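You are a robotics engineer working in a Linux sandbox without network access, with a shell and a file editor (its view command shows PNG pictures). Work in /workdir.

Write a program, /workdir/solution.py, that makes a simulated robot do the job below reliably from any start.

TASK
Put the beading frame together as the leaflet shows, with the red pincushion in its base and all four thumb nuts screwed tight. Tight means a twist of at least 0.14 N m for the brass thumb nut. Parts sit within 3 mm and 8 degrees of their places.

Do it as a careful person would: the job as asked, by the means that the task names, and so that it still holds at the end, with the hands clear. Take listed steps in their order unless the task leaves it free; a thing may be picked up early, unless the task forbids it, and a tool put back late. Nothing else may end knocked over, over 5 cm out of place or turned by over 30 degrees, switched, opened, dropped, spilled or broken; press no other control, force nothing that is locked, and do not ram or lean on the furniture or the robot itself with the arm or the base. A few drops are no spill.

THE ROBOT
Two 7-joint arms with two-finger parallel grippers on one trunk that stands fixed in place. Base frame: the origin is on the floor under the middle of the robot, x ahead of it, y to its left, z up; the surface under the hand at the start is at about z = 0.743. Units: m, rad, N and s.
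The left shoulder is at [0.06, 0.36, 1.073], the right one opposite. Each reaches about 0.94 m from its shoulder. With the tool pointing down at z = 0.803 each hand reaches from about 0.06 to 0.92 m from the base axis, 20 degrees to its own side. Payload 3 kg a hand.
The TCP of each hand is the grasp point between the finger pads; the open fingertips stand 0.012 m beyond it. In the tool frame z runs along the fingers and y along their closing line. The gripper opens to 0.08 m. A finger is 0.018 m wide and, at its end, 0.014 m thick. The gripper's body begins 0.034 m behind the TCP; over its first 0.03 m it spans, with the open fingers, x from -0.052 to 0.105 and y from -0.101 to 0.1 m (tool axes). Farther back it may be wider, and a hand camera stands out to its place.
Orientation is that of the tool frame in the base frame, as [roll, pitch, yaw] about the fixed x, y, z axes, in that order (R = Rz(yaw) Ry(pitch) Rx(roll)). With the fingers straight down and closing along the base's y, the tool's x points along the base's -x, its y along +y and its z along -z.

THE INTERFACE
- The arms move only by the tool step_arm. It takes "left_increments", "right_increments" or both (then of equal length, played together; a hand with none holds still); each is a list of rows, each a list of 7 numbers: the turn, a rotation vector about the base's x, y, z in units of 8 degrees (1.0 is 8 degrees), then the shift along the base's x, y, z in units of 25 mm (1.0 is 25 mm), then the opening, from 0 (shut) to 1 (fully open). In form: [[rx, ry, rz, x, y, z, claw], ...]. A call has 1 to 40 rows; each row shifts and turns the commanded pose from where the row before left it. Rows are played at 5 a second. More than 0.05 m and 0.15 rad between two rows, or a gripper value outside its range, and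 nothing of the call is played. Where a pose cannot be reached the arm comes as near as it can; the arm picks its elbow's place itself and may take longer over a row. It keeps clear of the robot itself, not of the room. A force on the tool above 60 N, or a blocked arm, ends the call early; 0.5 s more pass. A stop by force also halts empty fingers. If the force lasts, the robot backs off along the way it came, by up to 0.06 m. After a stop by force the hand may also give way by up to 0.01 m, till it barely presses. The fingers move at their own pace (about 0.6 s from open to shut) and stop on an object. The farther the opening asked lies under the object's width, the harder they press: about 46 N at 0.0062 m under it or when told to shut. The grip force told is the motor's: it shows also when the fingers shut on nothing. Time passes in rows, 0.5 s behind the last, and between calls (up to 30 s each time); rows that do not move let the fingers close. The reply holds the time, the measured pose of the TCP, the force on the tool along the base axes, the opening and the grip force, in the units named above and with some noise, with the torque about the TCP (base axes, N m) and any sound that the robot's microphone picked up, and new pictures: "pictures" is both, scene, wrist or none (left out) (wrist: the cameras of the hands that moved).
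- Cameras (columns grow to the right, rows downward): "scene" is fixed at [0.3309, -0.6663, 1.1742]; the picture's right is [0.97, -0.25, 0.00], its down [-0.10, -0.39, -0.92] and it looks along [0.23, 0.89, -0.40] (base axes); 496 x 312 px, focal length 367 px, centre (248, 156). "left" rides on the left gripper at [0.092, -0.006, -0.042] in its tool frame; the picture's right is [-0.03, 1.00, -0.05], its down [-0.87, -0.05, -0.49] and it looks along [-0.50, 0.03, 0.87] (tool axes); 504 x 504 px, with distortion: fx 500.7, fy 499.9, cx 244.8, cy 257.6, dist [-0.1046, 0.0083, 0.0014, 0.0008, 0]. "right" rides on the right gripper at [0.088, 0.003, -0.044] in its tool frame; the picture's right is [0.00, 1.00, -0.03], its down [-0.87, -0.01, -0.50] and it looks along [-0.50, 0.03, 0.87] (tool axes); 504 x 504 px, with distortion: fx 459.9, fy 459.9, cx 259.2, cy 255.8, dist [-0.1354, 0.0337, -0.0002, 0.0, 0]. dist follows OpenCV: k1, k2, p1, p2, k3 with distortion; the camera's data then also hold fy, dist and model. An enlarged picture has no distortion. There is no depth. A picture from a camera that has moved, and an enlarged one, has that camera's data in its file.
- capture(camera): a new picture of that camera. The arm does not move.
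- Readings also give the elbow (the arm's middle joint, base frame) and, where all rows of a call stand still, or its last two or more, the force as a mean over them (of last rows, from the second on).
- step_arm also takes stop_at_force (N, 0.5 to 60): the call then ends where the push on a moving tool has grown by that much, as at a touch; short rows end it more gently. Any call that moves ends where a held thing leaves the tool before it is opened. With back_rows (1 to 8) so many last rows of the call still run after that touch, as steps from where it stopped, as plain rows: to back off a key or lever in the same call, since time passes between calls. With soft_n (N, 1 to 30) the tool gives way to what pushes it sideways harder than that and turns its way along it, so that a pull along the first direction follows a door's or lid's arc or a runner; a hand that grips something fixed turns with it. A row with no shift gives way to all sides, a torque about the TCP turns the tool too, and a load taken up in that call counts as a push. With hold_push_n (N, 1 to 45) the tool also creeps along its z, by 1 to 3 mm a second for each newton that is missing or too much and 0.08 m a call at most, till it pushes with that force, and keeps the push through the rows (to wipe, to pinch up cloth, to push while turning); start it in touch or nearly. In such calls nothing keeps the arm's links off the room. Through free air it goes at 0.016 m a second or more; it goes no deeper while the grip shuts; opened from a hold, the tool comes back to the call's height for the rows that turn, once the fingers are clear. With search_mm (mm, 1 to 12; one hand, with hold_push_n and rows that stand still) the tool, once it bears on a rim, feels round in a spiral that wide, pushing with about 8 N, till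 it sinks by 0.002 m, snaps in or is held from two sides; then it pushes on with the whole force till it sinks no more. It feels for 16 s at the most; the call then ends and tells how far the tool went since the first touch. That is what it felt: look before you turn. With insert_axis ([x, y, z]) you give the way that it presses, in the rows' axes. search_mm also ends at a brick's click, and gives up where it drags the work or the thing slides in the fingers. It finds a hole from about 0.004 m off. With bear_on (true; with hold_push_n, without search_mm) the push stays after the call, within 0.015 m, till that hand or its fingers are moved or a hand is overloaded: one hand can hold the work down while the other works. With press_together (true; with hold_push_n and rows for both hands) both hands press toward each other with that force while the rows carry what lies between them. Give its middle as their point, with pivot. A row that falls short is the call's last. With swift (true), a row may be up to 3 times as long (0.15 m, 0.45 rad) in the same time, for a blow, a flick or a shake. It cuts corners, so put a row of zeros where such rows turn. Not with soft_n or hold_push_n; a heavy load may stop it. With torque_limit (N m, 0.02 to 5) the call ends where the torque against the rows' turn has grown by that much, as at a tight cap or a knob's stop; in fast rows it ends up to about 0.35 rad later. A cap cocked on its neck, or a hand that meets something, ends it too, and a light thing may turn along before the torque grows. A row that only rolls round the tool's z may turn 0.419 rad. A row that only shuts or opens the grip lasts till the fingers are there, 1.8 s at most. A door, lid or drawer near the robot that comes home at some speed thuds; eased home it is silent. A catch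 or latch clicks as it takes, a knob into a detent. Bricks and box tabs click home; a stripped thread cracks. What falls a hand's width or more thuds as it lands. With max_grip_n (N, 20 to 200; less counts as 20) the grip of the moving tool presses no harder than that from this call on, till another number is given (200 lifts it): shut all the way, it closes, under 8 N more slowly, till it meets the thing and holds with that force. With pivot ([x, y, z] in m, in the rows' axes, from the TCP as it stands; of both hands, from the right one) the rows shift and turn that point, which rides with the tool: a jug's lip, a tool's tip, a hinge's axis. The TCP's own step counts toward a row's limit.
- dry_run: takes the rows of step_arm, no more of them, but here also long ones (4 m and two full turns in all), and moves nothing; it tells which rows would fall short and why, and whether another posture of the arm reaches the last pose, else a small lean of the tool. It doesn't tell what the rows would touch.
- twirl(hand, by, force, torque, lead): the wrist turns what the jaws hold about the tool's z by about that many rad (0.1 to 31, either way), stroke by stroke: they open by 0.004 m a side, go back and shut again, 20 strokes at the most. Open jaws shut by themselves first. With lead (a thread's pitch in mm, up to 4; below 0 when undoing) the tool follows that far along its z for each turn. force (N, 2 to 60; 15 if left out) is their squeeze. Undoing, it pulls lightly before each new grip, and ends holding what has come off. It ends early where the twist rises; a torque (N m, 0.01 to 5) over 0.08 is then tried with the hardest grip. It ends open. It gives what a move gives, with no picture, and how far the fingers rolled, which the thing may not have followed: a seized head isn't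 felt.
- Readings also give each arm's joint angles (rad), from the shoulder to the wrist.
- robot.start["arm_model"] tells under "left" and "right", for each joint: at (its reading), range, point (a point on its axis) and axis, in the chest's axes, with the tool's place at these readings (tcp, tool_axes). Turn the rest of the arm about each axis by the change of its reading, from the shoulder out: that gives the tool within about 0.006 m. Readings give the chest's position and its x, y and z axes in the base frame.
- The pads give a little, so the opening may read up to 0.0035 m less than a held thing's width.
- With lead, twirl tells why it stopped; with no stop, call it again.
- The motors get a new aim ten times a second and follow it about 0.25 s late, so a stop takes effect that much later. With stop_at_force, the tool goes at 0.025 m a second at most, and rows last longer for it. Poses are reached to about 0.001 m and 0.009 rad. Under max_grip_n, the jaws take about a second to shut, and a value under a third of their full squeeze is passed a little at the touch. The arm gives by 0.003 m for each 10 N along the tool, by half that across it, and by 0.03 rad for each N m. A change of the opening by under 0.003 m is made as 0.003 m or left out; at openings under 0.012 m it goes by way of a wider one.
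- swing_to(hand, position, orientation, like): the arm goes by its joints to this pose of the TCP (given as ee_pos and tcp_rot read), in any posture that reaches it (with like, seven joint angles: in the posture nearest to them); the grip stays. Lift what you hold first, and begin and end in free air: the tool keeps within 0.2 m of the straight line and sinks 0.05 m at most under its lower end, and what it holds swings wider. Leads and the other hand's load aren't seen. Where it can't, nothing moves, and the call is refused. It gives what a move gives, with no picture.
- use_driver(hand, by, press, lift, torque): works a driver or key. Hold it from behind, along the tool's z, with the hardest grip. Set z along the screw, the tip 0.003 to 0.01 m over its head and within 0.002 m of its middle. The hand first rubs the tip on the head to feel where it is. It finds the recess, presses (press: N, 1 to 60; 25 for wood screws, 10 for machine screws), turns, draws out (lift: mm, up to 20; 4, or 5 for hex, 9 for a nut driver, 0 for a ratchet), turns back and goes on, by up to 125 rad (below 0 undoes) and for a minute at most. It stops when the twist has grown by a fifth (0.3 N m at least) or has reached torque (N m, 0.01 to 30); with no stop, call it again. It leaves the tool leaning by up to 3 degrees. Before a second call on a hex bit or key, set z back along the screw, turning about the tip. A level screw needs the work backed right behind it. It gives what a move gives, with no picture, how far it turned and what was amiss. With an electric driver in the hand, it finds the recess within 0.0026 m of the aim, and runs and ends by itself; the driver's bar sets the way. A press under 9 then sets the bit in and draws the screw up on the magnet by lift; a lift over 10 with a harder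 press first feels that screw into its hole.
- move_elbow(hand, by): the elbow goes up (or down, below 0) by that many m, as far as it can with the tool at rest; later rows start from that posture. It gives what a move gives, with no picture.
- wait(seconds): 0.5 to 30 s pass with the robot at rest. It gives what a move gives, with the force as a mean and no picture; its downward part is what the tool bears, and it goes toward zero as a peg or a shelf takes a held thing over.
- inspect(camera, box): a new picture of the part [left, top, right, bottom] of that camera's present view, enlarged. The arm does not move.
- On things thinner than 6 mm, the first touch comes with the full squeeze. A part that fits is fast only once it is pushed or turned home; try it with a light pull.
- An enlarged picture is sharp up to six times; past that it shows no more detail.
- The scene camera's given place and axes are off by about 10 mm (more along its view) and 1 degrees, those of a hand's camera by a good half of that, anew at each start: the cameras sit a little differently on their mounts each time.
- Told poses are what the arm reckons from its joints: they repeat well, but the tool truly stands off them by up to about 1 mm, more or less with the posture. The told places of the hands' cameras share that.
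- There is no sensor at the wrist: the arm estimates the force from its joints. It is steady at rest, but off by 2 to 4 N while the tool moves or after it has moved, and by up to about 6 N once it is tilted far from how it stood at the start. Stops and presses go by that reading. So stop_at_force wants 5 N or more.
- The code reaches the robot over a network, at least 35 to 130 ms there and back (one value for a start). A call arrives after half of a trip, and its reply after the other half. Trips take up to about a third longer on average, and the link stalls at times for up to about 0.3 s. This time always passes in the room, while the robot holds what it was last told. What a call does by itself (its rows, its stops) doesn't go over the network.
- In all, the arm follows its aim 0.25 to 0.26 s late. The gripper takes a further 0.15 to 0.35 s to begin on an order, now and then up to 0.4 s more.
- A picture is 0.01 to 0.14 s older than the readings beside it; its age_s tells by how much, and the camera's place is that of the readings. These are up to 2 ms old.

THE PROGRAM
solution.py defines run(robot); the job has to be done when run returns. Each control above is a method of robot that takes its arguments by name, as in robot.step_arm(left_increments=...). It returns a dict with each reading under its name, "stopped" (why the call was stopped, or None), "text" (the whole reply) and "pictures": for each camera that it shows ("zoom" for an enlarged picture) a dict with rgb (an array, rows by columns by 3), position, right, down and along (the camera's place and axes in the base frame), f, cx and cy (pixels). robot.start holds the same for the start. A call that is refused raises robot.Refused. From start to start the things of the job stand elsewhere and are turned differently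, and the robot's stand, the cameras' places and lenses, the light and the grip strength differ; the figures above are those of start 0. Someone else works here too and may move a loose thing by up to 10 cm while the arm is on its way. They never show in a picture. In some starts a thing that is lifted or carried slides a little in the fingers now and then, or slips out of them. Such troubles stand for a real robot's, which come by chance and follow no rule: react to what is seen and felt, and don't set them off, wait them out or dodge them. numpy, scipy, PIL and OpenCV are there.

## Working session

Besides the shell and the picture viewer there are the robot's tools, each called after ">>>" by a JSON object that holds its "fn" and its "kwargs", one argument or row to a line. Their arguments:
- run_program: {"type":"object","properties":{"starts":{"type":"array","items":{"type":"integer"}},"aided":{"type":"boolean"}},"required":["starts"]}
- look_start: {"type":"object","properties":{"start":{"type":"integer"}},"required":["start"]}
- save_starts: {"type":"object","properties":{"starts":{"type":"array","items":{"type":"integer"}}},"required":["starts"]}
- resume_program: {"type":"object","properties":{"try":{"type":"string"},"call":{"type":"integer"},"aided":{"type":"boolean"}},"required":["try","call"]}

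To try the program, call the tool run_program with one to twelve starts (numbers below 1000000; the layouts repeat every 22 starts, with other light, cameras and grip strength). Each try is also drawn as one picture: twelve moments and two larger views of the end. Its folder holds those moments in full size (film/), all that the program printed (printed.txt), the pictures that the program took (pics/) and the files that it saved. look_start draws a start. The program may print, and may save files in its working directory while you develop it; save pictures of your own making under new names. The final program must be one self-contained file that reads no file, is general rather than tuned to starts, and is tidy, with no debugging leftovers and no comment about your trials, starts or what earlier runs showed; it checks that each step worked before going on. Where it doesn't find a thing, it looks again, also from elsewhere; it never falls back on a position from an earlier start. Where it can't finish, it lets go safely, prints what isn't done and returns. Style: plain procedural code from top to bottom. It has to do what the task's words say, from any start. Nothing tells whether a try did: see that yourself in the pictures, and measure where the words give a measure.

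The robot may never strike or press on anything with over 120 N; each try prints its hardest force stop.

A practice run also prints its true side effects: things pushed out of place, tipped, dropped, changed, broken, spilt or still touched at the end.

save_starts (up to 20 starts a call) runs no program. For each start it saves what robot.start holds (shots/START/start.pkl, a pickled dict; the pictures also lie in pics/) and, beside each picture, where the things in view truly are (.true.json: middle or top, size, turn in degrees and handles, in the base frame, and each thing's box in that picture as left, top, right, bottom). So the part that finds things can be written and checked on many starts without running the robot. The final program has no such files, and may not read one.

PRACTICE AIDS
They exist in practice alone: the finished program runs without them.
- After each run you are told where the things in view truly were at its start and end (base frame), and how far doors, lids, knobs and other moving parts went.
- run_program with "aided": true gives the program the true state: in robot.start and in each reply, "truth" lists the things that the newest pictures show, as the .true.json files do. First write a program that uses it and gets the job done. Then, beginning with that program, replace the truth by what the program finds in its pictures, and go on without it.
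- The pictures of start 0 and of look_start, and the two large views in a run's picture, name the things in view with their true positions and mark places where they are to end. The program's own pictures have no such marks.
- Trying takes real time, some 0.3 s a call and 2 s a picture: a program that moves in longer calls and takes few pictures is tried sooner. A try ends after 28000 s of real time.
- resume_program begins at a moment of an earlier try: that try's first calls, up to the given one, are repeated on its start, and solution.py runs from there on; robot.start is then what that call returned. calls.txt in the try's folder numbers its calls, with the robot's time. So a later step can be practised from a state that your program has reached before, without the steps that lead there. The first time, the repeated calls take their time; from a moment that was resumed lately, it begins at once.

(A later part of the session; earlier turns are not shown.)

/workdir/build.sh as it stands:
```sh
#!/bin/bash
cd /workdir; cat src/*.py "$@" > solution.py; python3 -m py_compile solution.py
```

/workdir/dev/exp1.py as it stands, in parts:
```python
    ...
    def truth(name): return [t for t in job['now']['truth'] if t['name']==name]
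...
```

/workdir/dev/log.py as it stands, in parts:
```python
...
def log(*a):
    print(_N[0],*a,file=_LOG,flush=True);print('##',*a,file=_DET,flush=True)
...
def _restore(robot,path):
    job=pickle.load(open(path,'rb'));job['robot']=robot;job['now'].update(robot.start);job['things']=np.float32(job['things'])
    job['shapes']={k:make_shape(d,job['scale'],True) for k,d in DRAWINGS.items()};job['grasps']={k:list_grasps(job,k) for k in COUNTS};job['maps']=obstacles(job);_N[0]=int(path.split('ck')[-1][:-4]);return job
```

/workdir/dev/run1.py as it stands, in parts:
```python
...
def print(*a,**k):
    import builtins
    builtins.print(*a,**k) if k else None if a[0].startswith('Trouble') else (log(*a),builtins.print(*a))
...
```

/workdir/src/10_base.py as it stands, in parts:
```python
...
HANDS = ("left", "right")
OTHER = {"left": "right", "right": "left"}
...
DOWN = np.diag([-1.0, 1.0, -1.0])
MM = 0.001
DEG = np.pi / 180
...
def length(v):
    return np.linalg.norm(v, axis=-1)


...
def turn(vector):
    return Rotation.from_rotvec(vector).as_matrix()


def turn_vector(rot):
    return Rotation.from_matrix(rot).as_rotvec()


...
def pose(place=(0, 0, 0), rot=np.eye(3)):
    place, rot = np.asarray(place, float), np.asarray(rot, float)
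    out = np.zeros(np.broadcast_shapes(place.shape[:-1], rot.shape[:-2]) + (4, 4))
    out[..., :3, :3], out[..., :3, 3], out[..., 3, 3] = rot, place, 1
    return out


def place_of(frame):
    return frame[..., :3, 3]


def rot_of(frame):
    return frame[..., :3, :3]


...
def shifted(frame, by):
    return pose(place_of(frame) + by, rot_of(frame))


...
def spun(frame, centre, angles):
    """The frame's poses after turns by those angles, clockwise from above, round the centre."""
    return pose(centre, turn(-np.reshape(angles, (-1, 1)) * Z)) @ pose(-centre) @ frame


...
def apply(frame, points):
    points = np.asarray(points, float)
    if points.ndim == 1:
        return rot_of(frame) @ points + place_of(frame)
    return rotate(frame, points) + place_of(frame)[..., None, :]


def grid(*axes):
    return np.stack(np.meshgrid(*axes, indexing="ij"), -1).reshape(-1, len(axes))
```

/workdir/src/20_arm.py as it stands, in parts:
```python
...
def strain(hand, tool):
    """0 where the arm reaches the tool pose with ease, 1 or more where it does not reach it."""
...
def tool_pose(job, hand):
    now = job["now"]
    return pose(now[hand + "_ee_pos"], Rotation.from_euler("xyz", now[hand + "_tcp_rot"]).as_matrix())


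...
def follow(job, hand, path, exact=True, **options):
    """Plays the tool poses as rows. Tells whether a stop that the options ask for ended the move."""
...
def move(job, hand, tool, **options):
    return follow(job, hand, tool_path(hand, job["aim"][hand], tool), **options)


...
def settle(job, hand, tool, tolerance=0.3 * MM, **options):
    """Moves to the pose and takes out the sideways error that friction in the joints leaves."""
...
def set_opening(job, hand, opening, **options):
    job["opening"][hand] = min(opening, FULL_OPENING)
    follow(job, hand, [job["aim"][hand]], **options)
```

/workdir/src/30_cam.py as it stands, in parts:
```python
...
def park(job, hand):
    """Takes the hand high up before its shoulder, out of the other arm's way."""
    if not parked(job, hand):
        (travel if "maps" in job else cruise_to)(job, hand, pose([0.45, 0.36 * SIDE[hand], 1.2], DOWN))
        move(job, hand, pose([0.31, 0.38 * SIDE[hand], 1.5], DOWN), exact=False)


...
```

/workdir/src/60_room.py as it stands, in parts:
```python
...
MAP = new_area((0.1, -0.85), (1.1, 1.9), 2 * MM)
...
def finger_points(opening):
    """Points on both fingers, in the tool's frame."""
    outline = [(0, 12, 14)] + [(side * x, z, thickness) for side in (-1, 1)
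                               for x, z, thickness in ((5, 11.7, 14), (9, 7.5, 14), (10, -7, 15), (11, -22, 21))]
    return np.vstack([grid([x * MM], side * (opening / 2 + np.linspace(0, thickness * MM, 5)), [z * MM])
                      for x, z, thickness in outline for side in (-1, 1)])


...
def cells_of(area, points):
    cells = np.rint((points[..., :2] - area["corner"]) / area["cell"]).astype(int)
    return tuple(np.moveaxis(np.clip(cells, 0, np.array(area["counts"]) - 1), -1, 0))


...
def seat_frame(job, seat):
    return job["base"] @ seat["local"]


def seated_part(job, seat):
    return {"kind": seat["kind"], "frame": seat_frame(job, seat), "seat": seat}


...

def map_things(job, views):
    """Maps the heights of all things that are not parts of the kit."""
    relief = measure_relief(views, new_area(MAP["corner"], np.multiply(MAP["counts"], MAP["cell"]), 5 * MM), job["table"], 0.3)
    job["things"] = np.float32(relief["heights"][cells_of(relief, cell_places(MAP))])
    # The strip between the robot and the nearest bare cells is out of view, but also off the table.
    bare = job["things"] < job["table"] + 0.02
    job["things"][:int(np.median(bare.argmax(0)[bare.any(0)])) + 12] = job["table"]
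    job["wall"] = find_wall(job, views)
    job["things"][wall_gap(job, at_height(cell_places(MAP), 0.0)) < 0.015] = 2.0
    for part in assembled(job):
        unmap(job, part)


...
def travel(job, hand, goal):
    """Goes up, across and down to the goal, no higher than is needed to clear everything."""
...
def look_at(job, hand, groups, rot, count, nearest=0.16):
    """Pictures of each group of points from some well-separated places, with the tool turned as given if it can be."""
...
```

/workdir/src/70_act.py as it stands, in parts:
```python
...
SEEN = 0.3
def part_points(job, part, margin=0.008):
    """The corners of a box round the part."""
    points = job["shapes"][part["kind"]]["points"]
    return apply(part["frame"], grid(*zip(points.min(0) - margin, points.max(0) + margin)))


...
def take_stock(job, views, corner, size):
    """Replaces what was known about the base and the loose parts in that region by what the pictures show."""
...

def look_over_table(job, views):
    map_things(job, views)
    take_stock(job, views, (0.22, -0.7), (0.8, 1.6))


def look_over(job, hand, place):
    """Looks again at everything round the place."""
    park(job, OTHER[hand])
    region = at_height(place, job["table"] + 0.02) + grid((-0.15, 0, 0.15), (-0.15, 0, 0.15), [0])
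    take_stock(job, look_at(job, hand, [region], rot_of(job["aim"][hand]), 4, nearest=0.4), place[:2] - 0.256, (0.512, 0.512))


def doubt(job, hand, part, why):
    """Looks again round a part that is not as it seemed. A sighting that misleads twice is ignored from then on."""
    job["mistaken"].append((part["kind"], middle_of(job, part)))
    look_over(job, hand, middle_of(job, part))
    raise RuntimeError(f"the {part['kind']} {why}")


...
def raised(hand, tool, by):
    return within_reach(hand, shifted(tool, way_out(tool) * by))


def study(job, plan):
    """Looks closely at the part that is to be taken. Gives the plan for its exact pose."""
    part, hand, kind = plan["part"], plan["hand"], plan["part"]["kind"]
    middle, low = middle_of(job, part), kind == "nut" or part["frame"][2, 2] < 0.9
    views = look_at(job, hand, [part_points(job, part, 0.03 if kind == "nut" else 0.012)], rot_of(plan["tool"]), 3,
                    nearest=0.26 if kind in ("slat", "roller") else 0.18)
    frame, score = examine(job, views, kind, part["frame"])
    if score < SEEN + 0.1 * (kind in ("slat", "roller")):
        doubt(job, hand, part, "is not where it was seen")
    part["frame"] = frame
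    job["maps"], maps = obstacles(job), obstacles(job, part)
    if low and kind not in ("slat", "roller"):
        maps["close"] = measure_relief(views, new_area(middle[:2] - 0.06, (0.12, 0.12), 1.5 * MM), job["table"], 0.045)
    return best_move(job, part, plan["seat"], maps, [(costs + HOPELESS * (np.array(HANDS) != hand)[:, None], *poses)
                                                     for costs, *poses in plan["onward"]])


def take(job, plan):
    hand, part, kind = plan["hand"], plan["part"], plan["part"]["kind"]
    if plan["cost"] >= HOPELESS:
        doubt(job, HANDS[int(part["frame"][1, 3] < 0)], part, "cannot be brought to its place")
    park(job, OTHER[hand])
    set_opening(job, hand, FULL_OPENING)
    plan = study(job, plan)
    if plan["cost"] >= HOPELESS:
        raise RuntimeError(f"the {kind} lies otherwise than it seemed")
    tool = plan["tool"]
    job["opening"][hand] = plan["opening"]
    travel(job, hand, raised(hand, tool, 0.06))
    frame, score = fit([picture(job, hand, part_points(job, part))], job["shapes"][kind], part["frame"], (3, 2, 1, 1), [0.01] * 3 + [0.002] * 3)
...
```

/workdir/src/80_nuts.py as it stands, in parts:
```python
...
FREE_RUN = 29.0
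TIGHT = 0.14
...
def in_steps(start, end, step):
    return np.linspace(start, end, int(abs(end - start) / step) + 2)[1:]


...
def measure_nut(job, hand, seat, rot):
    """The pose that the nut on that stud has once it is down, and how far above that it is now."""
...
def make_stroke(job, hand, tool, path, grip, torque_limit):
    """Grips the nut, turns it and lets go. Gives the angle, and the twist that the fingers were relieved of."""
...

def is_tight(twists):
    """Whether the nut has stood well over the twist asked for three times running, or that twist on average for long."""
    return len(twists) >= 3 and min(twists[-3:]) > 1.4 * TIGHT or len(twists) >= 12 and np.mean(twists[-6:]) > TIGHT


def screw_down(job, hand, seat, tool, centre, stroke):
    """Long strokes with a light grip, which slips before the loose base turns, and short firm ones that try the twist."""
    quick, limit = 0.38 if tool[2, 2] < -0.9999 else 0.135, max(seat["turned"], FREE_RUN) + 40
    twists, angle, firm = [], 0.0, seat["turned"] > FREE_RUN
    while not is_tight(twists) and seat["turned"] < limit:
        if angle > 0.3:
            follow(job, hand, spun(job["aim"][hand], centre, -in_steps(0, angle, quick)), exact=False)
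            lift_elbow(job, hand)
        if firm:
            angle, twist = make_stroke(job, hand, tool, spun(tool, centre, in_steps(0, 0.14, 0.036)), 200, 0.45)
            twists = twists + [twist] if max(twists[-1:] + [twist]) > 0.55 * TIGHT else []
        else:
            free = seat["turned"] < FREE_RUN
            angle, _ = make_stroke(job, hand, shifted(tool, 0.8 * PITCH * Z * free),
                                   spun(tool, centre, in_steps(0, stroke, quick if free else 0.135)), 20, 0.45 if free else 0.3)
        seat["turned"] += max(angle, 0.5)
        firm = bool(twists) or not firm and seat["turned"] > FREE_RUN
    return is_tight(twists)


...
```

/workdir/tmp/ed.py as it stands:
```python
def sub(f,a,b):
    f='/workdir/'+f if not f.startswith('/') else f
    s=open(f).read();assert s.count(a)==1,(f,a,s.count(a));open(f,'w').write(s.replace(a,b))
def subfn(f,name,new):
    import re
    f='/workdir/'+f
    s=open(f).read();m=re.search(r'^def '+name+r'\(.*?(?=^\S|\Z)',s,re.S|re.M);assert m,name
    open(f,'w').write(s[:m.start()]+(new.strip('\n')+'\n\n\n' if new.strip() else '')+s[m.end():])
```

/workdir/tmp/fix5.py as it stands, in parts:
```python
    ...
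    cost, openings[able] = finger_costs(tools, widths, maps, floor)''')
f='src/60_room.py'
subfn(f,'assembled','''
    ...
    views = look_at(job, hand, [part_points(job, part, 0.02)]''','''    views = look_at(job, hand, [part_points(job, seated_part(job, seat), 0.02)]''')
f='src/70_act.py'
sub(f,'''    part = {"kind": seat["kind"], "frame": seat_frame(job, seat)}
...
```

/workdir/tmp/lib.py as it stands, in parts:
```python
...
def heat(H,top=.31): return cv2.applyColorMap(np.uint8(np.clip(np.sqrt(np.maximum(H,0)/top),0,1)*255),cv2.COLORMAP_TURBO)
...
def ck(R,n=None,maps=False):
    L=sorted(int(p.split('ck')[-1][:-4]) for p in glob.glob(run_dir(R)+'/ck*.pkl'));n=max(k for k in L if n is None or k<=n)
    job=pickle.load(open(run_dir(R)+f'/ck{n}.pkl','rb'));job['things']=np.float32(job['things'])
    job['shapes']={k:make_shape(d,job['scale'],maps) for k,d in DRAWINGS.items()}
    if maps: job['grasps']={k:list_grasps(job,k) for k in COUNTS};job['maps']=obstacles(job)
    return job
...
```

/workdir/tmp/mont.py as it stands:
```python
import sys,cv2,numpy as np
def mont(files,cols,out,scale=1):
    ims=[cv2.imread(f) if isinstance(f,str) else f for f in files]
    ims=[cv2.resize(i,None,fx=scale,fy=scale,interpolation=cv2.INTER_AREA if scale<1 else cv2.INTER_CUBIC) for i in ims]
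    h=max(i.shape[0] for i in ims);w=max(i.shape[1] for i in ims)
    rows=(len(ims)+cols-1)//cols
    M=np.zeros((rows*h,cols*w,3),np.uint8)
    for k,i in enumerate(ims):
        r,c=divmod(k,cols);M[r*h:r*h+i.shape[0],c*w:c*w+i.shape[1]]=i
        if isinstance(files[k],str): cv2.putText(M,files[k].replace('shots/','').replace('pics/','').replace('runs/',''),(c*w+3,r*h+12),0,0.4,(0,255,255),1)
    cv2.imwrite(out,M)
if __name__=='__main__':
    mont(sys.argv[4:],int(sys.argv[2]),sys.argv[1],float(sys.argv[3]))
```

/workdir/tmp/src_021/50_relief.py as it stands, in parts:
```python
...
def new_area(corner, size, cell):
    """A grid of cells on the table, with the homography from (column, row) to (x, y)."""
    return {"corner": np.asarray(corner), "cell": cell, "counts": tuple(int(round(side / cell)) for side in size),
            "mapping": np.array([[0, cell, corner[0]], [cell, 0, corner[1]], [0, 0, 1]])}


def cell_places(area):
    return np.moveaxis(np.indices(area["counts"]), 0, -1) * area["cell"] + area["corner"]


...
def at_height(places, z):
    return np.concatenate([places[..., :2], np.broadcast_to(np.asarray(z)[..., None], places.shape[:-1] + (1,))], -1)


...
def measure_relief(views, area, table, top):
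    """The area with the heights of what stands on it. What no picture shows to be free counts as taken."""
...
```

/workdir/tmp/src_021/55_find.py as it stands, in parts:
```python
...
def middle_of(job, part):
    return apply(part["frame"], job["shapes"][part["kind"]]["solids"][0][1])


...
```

```bash
cd /workdir && cat > dev/n3.py <<'EOF'

def run(robot):
    job=_restore(robot,'/workdir/runs/022_start4/ck746.pkl');h='right';job['wall']=(np.array([0,.9,0]),Y)
    job['aim'][h]=tool_pose(job,h)
    seat=[s for s in job['seats'] if s['kind']=='nut' and s['done']][0]
    def yaw():
        v=look_at(job,h,[part_points(job,seated_part(job,seat),.02)],rot_of(job['aim'][h]),1,nearest=.15)
        p=place_of(seat_frame(job,seat))
        log('yaw',[(t['name'][:5],t['yaw'],round(t['centre'][2],4)) for t in job['now']['truth'] if 'base' in t['name'] or length(p-t['centre'])<.06])
    seated,gap=measure_nut(job,h,seat,rot_of(job['aim'][h]));c=place_of(seated);yaw()
    job['opening'][h]=.0348
    for depth,tilt in((0,0),(5,0),(2.5,0),(-2,0),(0,23),(5,23)):
        R=turn(tilt*DEG*Y)@DOWN;g=pose(-.003*R[:,2],R);g=shifted(g,(-apply(g,finger_points(0.))[:,2].min()-depth*MM)*Z)
        T=[pose(c,rot_of(job['base'])@turn(a*Z))@g for a in(.15,np.pi+.15)];T=min(T,key=lambda t:strain(h,t))
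        log('== depth',depth,'tilt',tilt,'strain %.2f'%strain(h,T))
        travel(job,h,raised(h,T,.03))
        if move(job,h,T,stop_at_force=10): log('blocked');continue
        for name,ang,step,grip in(('short',.14,.036,200),('slow',.14,.012,200),('long',.35,.036,200),('fast',.35,.12,200),('light',.35,.12,20)):
            out=[]
            for k in range(4):
                a,t=make_stroke(job,h,T,spun(T,c,in_steps(0,ang,step)),grip,.45);out.append('%.0f'%(t*100))
            log(name,*out)
        set_opening(job,h,0,max_grip_n=200);log('grip',job['now'][h+'_grip_force'],job['now'][h+'_grip_width']);set_opening(job,h,.0348)
        move(job,h,raised(h,job['aim'][h],.05),exact=False);yaw()
EOF
./build.sh dev/log.py dev/n3.py
```

```text
(no output)
```

>>> {"fn": "resume_program", "kwargs": {
  "try": "022_start4",
  "call": 746,
  "aided": true
}}

```text
start 4: the program ran to its end; ended at 1986 s after 571 calls; force stops 0; side effects: none; picture: runs/024_start4/film.png
truly, at the start (base frame, m): red pincushion middle [0.529, -0.247, 0.771], turned 80.0 degrees; frame leg middle [0.75, -0.247, 0.802], turned 56.0 degrees; frame leg middle [0.721, -0.291, 0.802], turned 65.0 degrees; frame leg middle [0.706, -0.218, 0.802], turned 53.0 degrees; frame leg middle [0.677, -0.262, 0.802], turned 56.0 degrees; side slat middle [0.722, 0.164, 0.775], turned -85.0 degrees; taped roller middle [0.697, 0.252, 0.78], turned -170.0 degrees; side slat middle [0.718, 0.211, 0.775], turned 95.0 degrees; taped roller middle [0.709, 0.306, 0.78], turned 5.0 degrees; brass thumb nut middle [0.753, -0.346, 0.755], turned -127.0 degrees; brass thumb nut middle [0.837, -0.414, 0.755], turned 84.0 degrees; brass thumb nut middle [0.609, -0.307, 0.766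], turned -63.0 degrees; brass thumb nut middle [0.73, -0.407, 0.755], turned 140.0 degrees; nut board middle [0.617, -0.359, 0.754], turned -112.0 degrees; purple flower trim middle [0.602, -0.494, 0.768], turned -76.0 degrees; leg block middle [0.685, -0.235, 0.758], turned -124.0 degrees
truly, at the end (base frame, m): red pincushion middle [0.757, -0.021, 0.781], turned -112.0 degrees; frame leg middle [0.83, 0.057, 0.808], turned 81.0 degrees; side slat middle [0.744, -0.109, 0.834], turned 81.0 degrees; taped roller middle [0.698, -0.012, 0.844], turned 81.0 degrees; side slat middle [0.77, 0.067, 0.834], turned -99.0 degrees; taped roller middle [0.816, -0.031, 0.844], turned -99.0 degrees; brass thumb nut middle [0.684, -0.1, 0.856], turned -99.0 degrees; leg block middle [0.685, -0.235, 0.758], turned -124.0 degrees; beading frame base middle [0.757, -0.021, 0.761], turned -99.0 degrees; leaflet middle [0.997, -0.096, 0.873], turned -87.0 degrees; purple flower trim middle [0.602, -0.494, 0.768], turned -76.0 degrees; pink flower trim middle [0.669, -0.521, 0.768], turned -39.0 degrees; bar board middle [0.715, 0.233, 0.759], turned -85.0 degrees; flower board middle [0.654, -0.555, 0.758], turned -113.0 degrees; pink flower trim middle [0.575, -0.56, 0.768], turned -113.0 degrees
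```

```bash
cd /workdir && cut -c1-200 runs/024_start4/log.txt | sed 's/^[0-9]* //' | tr '\n' '|' | sed 's/|==/\n==/g'
```

```text
  nut right [1.3 0.7 0.8] gap 0.1 turned 53.1 tilt 0  t 1181.9 real 811|yaw [('frame', 78.0, 0.808), ('brass', -94.0, 0.857), ('beadi', -98.0, 0.761)]
== depth 0 tilt 0 strain 0.00|short 18 32 29 30|slow 29 45 39 32|long 11 18 11 11|fast 15 9 13 12|light 5 6 5 6|grip 39.6 0.0227|yaw [('frame', 78.0, 0.808), ('brass', -99.0, 0.856), ('beadi', -98.0, 0.761)]
== depth 5 tilt 0 strain 0.00|short 39 32 32 39|slow 31 33 25 45|long 15 13 11 10|fast 11 12 12 12|light 6 5 7 6|grip 39.7 0.0232|yaw [('frame', 78.0, 0.808), ('brass', -99.0, 0.856), ('beadi', -98.0, 0.761)]
== depth 2.5 tilt 0 strain 0.00|short 45 45 34 30|slow 36 33 24 45|long 11 8 12 13|fast 11 10 4 17|light 5 5 5 7|grip 39.7 0.0232|yaw [('frame', 78.0, 0.808), ('brass', -99.0, 0.856), ('beadi', -98.0, 0.761)]
== depth -2 tilt 0 strain 0.00|short 35 32 32 34|slow 44 32 33 37|long 10 8 12 11|fast 10 10 14 13|light 7 5 7 6|grip 40.3 0.0227|yaw [('frame', 77.0, 0.808), ('brass', -99.0, 0.856), ('beadi', -99.0, 0.761)]
== depth 0 tilt 23 strain 0.00|short 36 32 26 19|slow 26 38 28 31|long 9 9 11 7|fast 8 18 10 13|light 5 6 7 6|grip 40.6 0.0227|yaw [('frame', 78.0, 0.808), ('brass', -99.0, 0.856), ('beadi', -99.0, 0.761)]
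== depth 5 tilt 23 strain 0.00|short 31 32 34 21|slow 33 23 45 32|long 13 5 13 13|fast 9 11 17 12|light 4 0 14 7|grip 40.7 0.0232|yaw [('frame', 78.0, 0.808), ('brass', -99.0, 0.856), ('beadi', -99.0, 0.761)]|
```

```bash
cd /workdir && python3 - <<'EOF'
s=open('dev/n3.py').read()
i=s.index("    for depth,tilt")
s=s[:i]+'''    R=DOWN;g=pose(-.003*R[:,2],R);g=shifted(g,(-apply(g,finger_points(0.))[:,2].min())*Z)
    for off,grip,n in((.15,200,36),(.35,200,24),(.15,20,24)):
        T=[pose(c,rot_of(job['base'])@turn(a*Z))@g for a in(off,np.pi+off)];T=min(T,key=lambda t:strain(h,t))
        travel(job,h,raised(h,T,.03));move(job,h,T,stop_at_force=10);settle(job,h,T)
        set_opening(job,h,0,max_grip_n=grip);out=[];t0=job['now'][h+'_torque'][2]
        for k in range(n):
            follow(job,h,spun(T,c,[.03*(k+1)]),exact=False)
            out.append('%.0f:%.0f/%.0f'%(-turn_vector(rot_of(tool_pose(job,h))@rot_of(T).T)[2]*100,job['now'][h+'_torque'][2]*100,job['now'][h+'_grip_width']*1e4-220))
        set_opening(job,h,.0348);log('==',off,grip,t0,job['now'][h+'_torque'][2],*out)
        move(job,h,raised(h,job['aim'][h],.05),exact=False);yaw()
'''
open('dev/n4.py','w').write(s)
EOF
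./build.sh dev/log.py dev/n4.py
```

```text
(no output)
```

>>> {"fn": "resume_program", "kwargs": {
  "try": "022_start4",
  "call": 746,
  "aided": true
}}

```text
start 4: the program ran to its end; ended at 1297 s after 132 calls; force stops 0; side effects: none; picture: runs/025_start4/film.png
truly, at the start (base frame, m): red pincushion middle [0.529, -0.247, 0.771], turned 80.0 degrees; frame leg middle [0.75, -0.247, 0.802], turned 56.0 degrees; frame leg middle [0.721, -0.291, 0.802], turned 65.0 degrees; frame leg middle [0.706, -0.218, 0.802], turned 53.0 degrees; frame leg middle [0.677, -0.262, 0.802], turned 56.0 degrees; side slat middle [0.722, 0.164, 0.775], turned -85.0 degrees; taped roller middle [0.697, 0.252, 0.78], turned -170.0 degrees; side slat middle [0.718, 0.211, 0.775], turned 95.0 degrees; taped roller middle [0.709, 0.306, 0.78], turned 5.0 degrees; brass thumb nut middle [0.753, -0.346, 0.755], turned -127.0 degrees; brass thumb nut middle [0.837, -0.414, 0.755], turned 84.0 degrees; brass thumb nut middle [0.609, -0.307, 0.766], turned -63.0 degrees; brass thumb nut middle [0.73, -0.407, 0.755], turned 140.0 degrees; nut board middle [0.617, -0.359, 0.754], turned -112.0 degrees; purple flower trim middle [0.602, -0.494, 0.768], turned -76.0 degrees; leg block middle [0.685, -0.235, 0.758], turned -124.0 degrees
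truly, at the end (base frame, m): red pincushion middle [0.756, -0.021, 0.781], turned -112.0 degrees; frame leg middle [0.709, 0.075, 0.808], turned 172.0 degrees; frame leg middle [0.684, -0.1, 0.808], turned 78.0 degrees; frame leg middle [0.83, 0.058, 0.808], turned 82.0 degrees; frame leg middle [0.804, -0.118, 0.808], turned -9.0 degrees; side slat middle [0.743, -0.109, 0.834], turned 81.0 degrees; taped roller middle [0.697, -0.012, 0.844], turned 81.0 degrees; side slat middle [0.769, 0.067, 0.834], turned -98.0 degrees; taped roller middle [0.816, -0.031, 0.844], turned -98.0 degrees; brass thumb nut middle [0.684, -0.1, 0.856], turned -99.0 degrees; brass thumb nut middle [0.837, -0.414, 0.755], turned 84.0 degrees; brass thumb nut middle [0.609, -0.307, 0.766], turned -63.0 degrees; brass thumb nut middle [0.73, -0.407, 0.755], turned 140.0 degrees; beading frame base middle [0.757, -0.021, 0.761], turned -98.0 degrees; leg block middle [0.685, -0.235, 0.758], turned -124.0 degrees; nut board middle [0.617, -0.359, 0.754], turned -112.0 degrees
```

```bash
cd /workdir && cut -c1-600 runs/025_start4/log.txt
```

```text
752   nut right [1.1 0.7 0.7] gap 0.2 turned 53.1 tilt 0  t 1182.0 real 4
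755 yaw [('frame', 78.0, 0.808), ('brass', -94.0, 0.857), ('beadi', -98.0, 0.761)]
802 == 0.15 200 -0.13 -0.2 3:2/10 6:8/10 9:12/10 12:19/10 14:14/10 17:19/10 20:22/10 24:13/10 27:6/10 29:7/10 33:13/10 36:13/10 38:6/7 42:4/7 45:9/7 47:18/7 50:19/7 53:18/4 56:19/4 59:9/4 62:-6/4 65:1/4 68:12/4 71:9/4 74:14/7 77:12/7 80:20/7 83:18/7 86:22/7 89:22/10 92:21/10 95:1/10 98:3/10 101:-2/10 104:-2/10 107:-8/10
806 yaw [('frame', 78.0, 0.808), ('brass', -99.0, 0.856), ('beadi', -98.0, 0.761)]
836 == 0.35 200 -0.1 -0.14 3:-2/7 5:4/7 8:1/7 12:5/7 15:5/7 18:7/7 21:14/7 23:26/7 26:25/7 29:26/10 32:30/10 36:36/10 38:39/10 41:20/10 44:6/10 47:7/10 51:12/10 54:10/10 57:12/7 59:7/7 62:7/7 65:13/7 68:17/7 71:17/7
840 yaw [('frame', 78.0, 0.808), ('brass', -98.0, 0.856), ('beadi', -98.0, 0.761)]
874 == 0.15 20 -0.16 0.02 3:-6/12 5:6/12 9:4/12 12:10/12 14:11/12 18:7/15 21:1/15 24:-6/15 27:6/12 30:-3/12 33:-8/12 36:-8/12 39:-2/12 42:0/12 45:3/12 48:3/12 51:-5/10 54:1/10 57:9/10 60:12/10 63:13/10 66:12/10 69:13/10 72:10/12
878 yaw [('frame', 78.0, 0.808), ('brass', -99.0, 0.856), ('beadi', -98.0, 0.761)]
```

```bash
cd /workdir && cat tmp/ed.py
cd tmp && python3 - <<'EOF'
from ed import *
subfn('80_nuts','is_tight','''def is_tight(twists):
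    """Whether the nut has stood well over the twist asked for three times, or that twist many times."""
    return sum(twist > 1.5 * TIGHT for twist in twists[-9:]) >= 3 or len(twists) >= 18 and sorted(twists)[-6] > TIGHT
''')
sub('80_nuts','''    twists, angle, firm = [], 0.0, seat["turned"] > FREE_RUN
''','''    twists, angle, firm = [], 0.0, seat["turned"] > FREE_RUN
    # The pads hold best on the flats of the knurl, so the firm strokes begin at several angles.
    starts = itertools.cycle(spun(tool, centre, (0, 0.115, 0.23)))
''')
sub('80_nuts','''            angle, twist = make_stroke(job, hand, tool, spun(tool, centre, in_steps(0, 0.14, 0.036)), 200, 0.45)
            twists = twists + [twist] if max(twists[-1:] + [twist]) > 0.55 * TIGHT else []
''','''            start = next(starts)
            angle, twist = make_stroke(job, hand, start, spun(start, centre, in_steps(0, 0.14, 0.036)), 200, 0.45)
            twists = twists + [twist] if max(twists[-2:] + [twist]) > 0.55 * TIGHT else []
''')
EOF
cd ..; ./build.sh; sed -n 66,92p src/80_nuts.py
```

```text
def sub(f,a,b):
    f='/workdir/'+f if not f.startswith('/') else f
    s=open(f).read();assert s.count(a)==1,(f,a,s.count(a));open(f,'w').write(s.replace(a,b))
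def subfn(f,name,new):
    import re
    f='/workdir/'+f
    s=open(f).read();m=re.search(r'^def '+name+r'\(.*?(?=^\S|\Z)',s,re.S|re.M);assert m,name
    open(f,'w').write(s[:m.start()]+(new.strip('\n')+'\n\n\n' if new.strip() else '')+s[m.end():])
        twist = job["now"][hand + "_torque"][2]
    finally:
        set_opening(job, hand, opening, exact=False)
    angle = wrap(-turn_vector(rot_of(job["aim"][hand]) @ rot_of(tool).T)[2] - 2.5) + 2.5
    return angle, torque_limit if stopped else twist - job["now"][hand + "_torque"][2]


def is_tight(twists):
    """Whether the nut has stood well over the twist asked for three times running, or that twist on average for long."""
    return len(twists) >= 3 and min(twists[-3:]) > 1.4 * TIGHT or len(twists) >= 12 and np.mean(twists[-6:]) > TIGHT


def screw_down(job, hand, seat, tool, centre, stroke):
    """Long strokes with a light grip, which slips before the loose base turns, and short firm ones that try the twist."""
    quick, limit = 0.38 if tool[2, 2] < -0.9999 else 0.135, max(seat["turned"], FREE_RUN) + 40
    twists, angle, firm = [], 0.0, seat["turned"] > FREE_RUN
    while not is_tight(twists) and seat["turned"] < limit:
        if angle > 0.3:
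            follow(job, hand, spun(job["aim"][hand], centre, -in_steps(0, angle, quick)), exact=False)
            lift_elbow(job, hand)
        if firm:
            angle, twist = make_stroke(job, hand, tool, spun(tool, centre, in_steps(0, 0.14, 0.036)), 200, 0.45)
            twists = twists + [twist] if max(twists[-1:] + [twist]) > 0.55 * TIGHT else []
        else:
            free = seat["turned"] < FREE_RUN
            angle, _ = make_stroke(job, hand, shifted(tool, 0.8 * PITCH * Z * free),
                                   spun(tool, centre, in_steps(0, stroke, quick if free else 0.135)), 20, 0.45 if free else 0.3)Traceback (most recent call last):
  File "<stdin>", line 2, in <module>
  File "/workdir/tmp/ed.py", line 7, in subfn
    s=open(f).read();m=re.search(r'^def '+name+r'\(.*?(?=^\S|\Z)',s,re.S|re.M);assert m,name
      ~~~~^^^
FileNotFoundError: [Errno 2] No such file or directory: '/workdir/80_nuts'
```

```bash
cd /workdir/tmp && python3 - <<'EOF'
from ed import *
F='src/80_nuts.py'
subfn(F,'is_tight','''def is_tight(twists):
    """Whether the nut has stood well over the twist asked for three times, or that twist many times."""
    return sum(twist > 1.5 * TIGHT for twist in twists[-9:]) >= 3 or len(twists) >= 18 and sorted(twists)[-6] > TIGHT
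''')
sub(F,'''    twists, angle, firm = [], 0.0, seat["turned"] > FREE_RUN
''','''    twists, angle, firm = [], 0.0, seat["turned"] > FREE_RUN
    # The pads hold best on the flats of the knurl, so the firm strokes begin at several angles.
    starts = itertools.cycle(spun(tool, centre, (0, 0.115, 0.23)))
''')
sub(F,'''            angle, twist = make_stroke(job, hand, tool, spun(tool, centre, in_steps(0, 0.14, 0.036)), 200, 0.45)
            twists = twists + [twist] if max(twists[-1:] + [twist]) > 0.55 * TIGHT else []
''','''            start = next(starts)
            angle, twist = make_stroke(job, hand, start, spun(start, centre, in_steps(0, 0.14, 0.036)), 200, 0.45)
            twists = twists + [twist] if max(twists[-2:] + [twist]) > 0.55 * TIGHT else []
''')
F='src/70_act.py'
subfn(F,'look_over','''def look_over(job, hand, place, remap=False):
    """Looks again at everything round the place and, if asked, at where the table is bare there."""
    park(job, OTHER[hand])
    region = at_height(place, job["table"] + 0.02) + grid((-0.15, 0, 0.15), (-0.15, 0, 0.15), [0])
    views = look_at(job, hand, [region], rot_of(job["aim"][hand]), 7 if remap else 4, nearest=0.4)
    if remap:
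        near = length(cell_places(MAP) - place[:2]) < 0.15
        job["things"][near] = np.minimum(job["things"], heights_in(job, views))[near]
    take_stock(job, views, place[:2] - 0.256, (0.512, 0.512))
''')
subfn(F,'doubt','''def doubt(job, part):
    """Notes a sighting that has misled. If it does so twice, it is ignored from then on."""
    job["mistaken"].append((part["kind"], middle_of(job, part)))
''')
sub(F,'''        doubt(job, hand, part, "is not where it was seen")
''','''        doubt(job, part)
        look_over(job, hand, middle)
        raise RuntimeError(f"the {kind} is not where it was seen")
''')
sub(F,'''        doubt(job, HANDS[int(part["frame"][1, 3] < 0)], part, "cannot be brought to its place")
''','''        if part["score"] < 1.5 * SEEN:
            doubt(job, part)
        look_over(job, HANDS[int(part["frame"][1, 3] < 0)], middle_of(job, part), remap=True)
        raise RuntimeError(f"the {kind} cannot be brought to its place")
''')
F='src/60_room.py'
sub(F,'''def map_things(job, views):
    """Maps the heights of all things that are not parts of the kit."""
    relief = measure_relief(views, new_area(MAP["corner"], np.multiply(MAP["counts"], MAP["cell"]), 5 * MM), job["table"], 0.3)
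    job["things"] = np.float32(relief["heights"][cells_of(relief, cell_places(MAP))])
''','''def heights_in(job, views):
    relief = measure_relief(views, new_area(MAP["corner"], np.multiply(MAP["counts"], MAP["cell"]), 5 * MM), job["table"], 0.3)
    return np.float32(relief["heights"][cells_of(relief, cell_places(MAP))])


def map_things(job, views):
    """Maps the heights of all things that are not parts of the kit."""
    job["things"] = heights_in(job, views)
''')
EOF
cd ..; grep -n '"score"' src/*.py | cut -c1-140; ./build.sh dev/log.py dev/run1.py; du -sh runs
```

```text
src/55_find.py:168:            sightings.append(dict(zip(("frame", "score"), examine(job, near, "cushion", pose(place - 0.019 * Z))), kind="
src/55_find.py:181:            sightings.append({"kind": kind, "frame": frame, "score": score * colour_match(near, kind, shape, frame)})
src/55_find.py:182:    return sorted(sightings, key=lambda sighting: -sighting["score"])
src/70_act.py:45:    fresh = distinct(job, [found for found in sightings if found["kind"] != "base" and found["score"] > SEEN], assembled(jo
src/70_act.py:48:    ranked = sorted(known + fresh, key=lambda part: -part["score"])
src/70_act.py:109:        if part["score"] < 1.5 * SEEN:
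src/70_act.py:302:        job["loose"].append({"kind": part["kind"], "frame": frame, "score": SEEN})
src/70_act.py:335:    job["loose"].append({"kind": kind, "frame": rest, "score": 0.6})
6.0G	runs
```

```bash
cd /workdir && grep -n "stock" runs/022_start11/log.txt | head -5 | cut -c1-60; cd tmp; cat > m5.py <<'EOF'
from lib import *
R='022_start11';V=views(R,0,140);job=ck(R,120,True)
print([(n,v['hand'][0],round(v['f'])) for n,v in V.items() if n>85])
EOF
python3 m5.py
```

```text
5:100 stock [585.9 257.2 769.1] 0.9439 [('c', 69), ('l', 70)
10:127 stock [586.  257.7 769.1] 0.9439 [('c', 72), ('l', 70
13:141 stock [585.9 257.6 769.1] 0.9439 [('c', 65), ('l', 70
16:157 stock [585.9 257.7 769.1] 0.9439 [('l', 70), ('l', 70
20:171 stock [586.  257.3 769.1] 0.9439 [('l', 70), ('l', 70
[(88, 'l', 684), (91, 'l', 786), (94, 'l', 737), (97, 'l', 928), (100, 'l', 806), (104, 'l', 1059), (107, 'l', 887), (110, 'l', 758), (113, 'l', 752), (118, 'l', 719), (121, 'l', 494), (124, 'l', 580), (127, 'l', 491), (130, 'l', 554), (134, 'l', 528), (137, 'l', 581)]
```

```bash
cd /workdir/tmp; cat > m5.py <<'EOF'
from lib import *
R='022_start11';V=views(R,0,142);job=ck(R,127,True)
t=time.time();H=heights_in(job,[V[n] for n in(118,121,124,127,130,134,137)]);print(time.time()-t)
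p=middle_of(job,[q for q in job['loose'] if q['kind']=='cushion'][0]);near=length(cell_places(MAP)-p[:2])<.15
N=job['things'].copy();N[near]=np.minimum(N,H)[near]
im=np.vstack([heat(x-job['table'])[::-1,::-1] for x in(job['things'],H,N)]);cv2.imwrite('m5.png',cv2.resize(im,None,fx=.55,fy=.55))
EOF
python3 m5.py
```

```text
8.402744054794312
```

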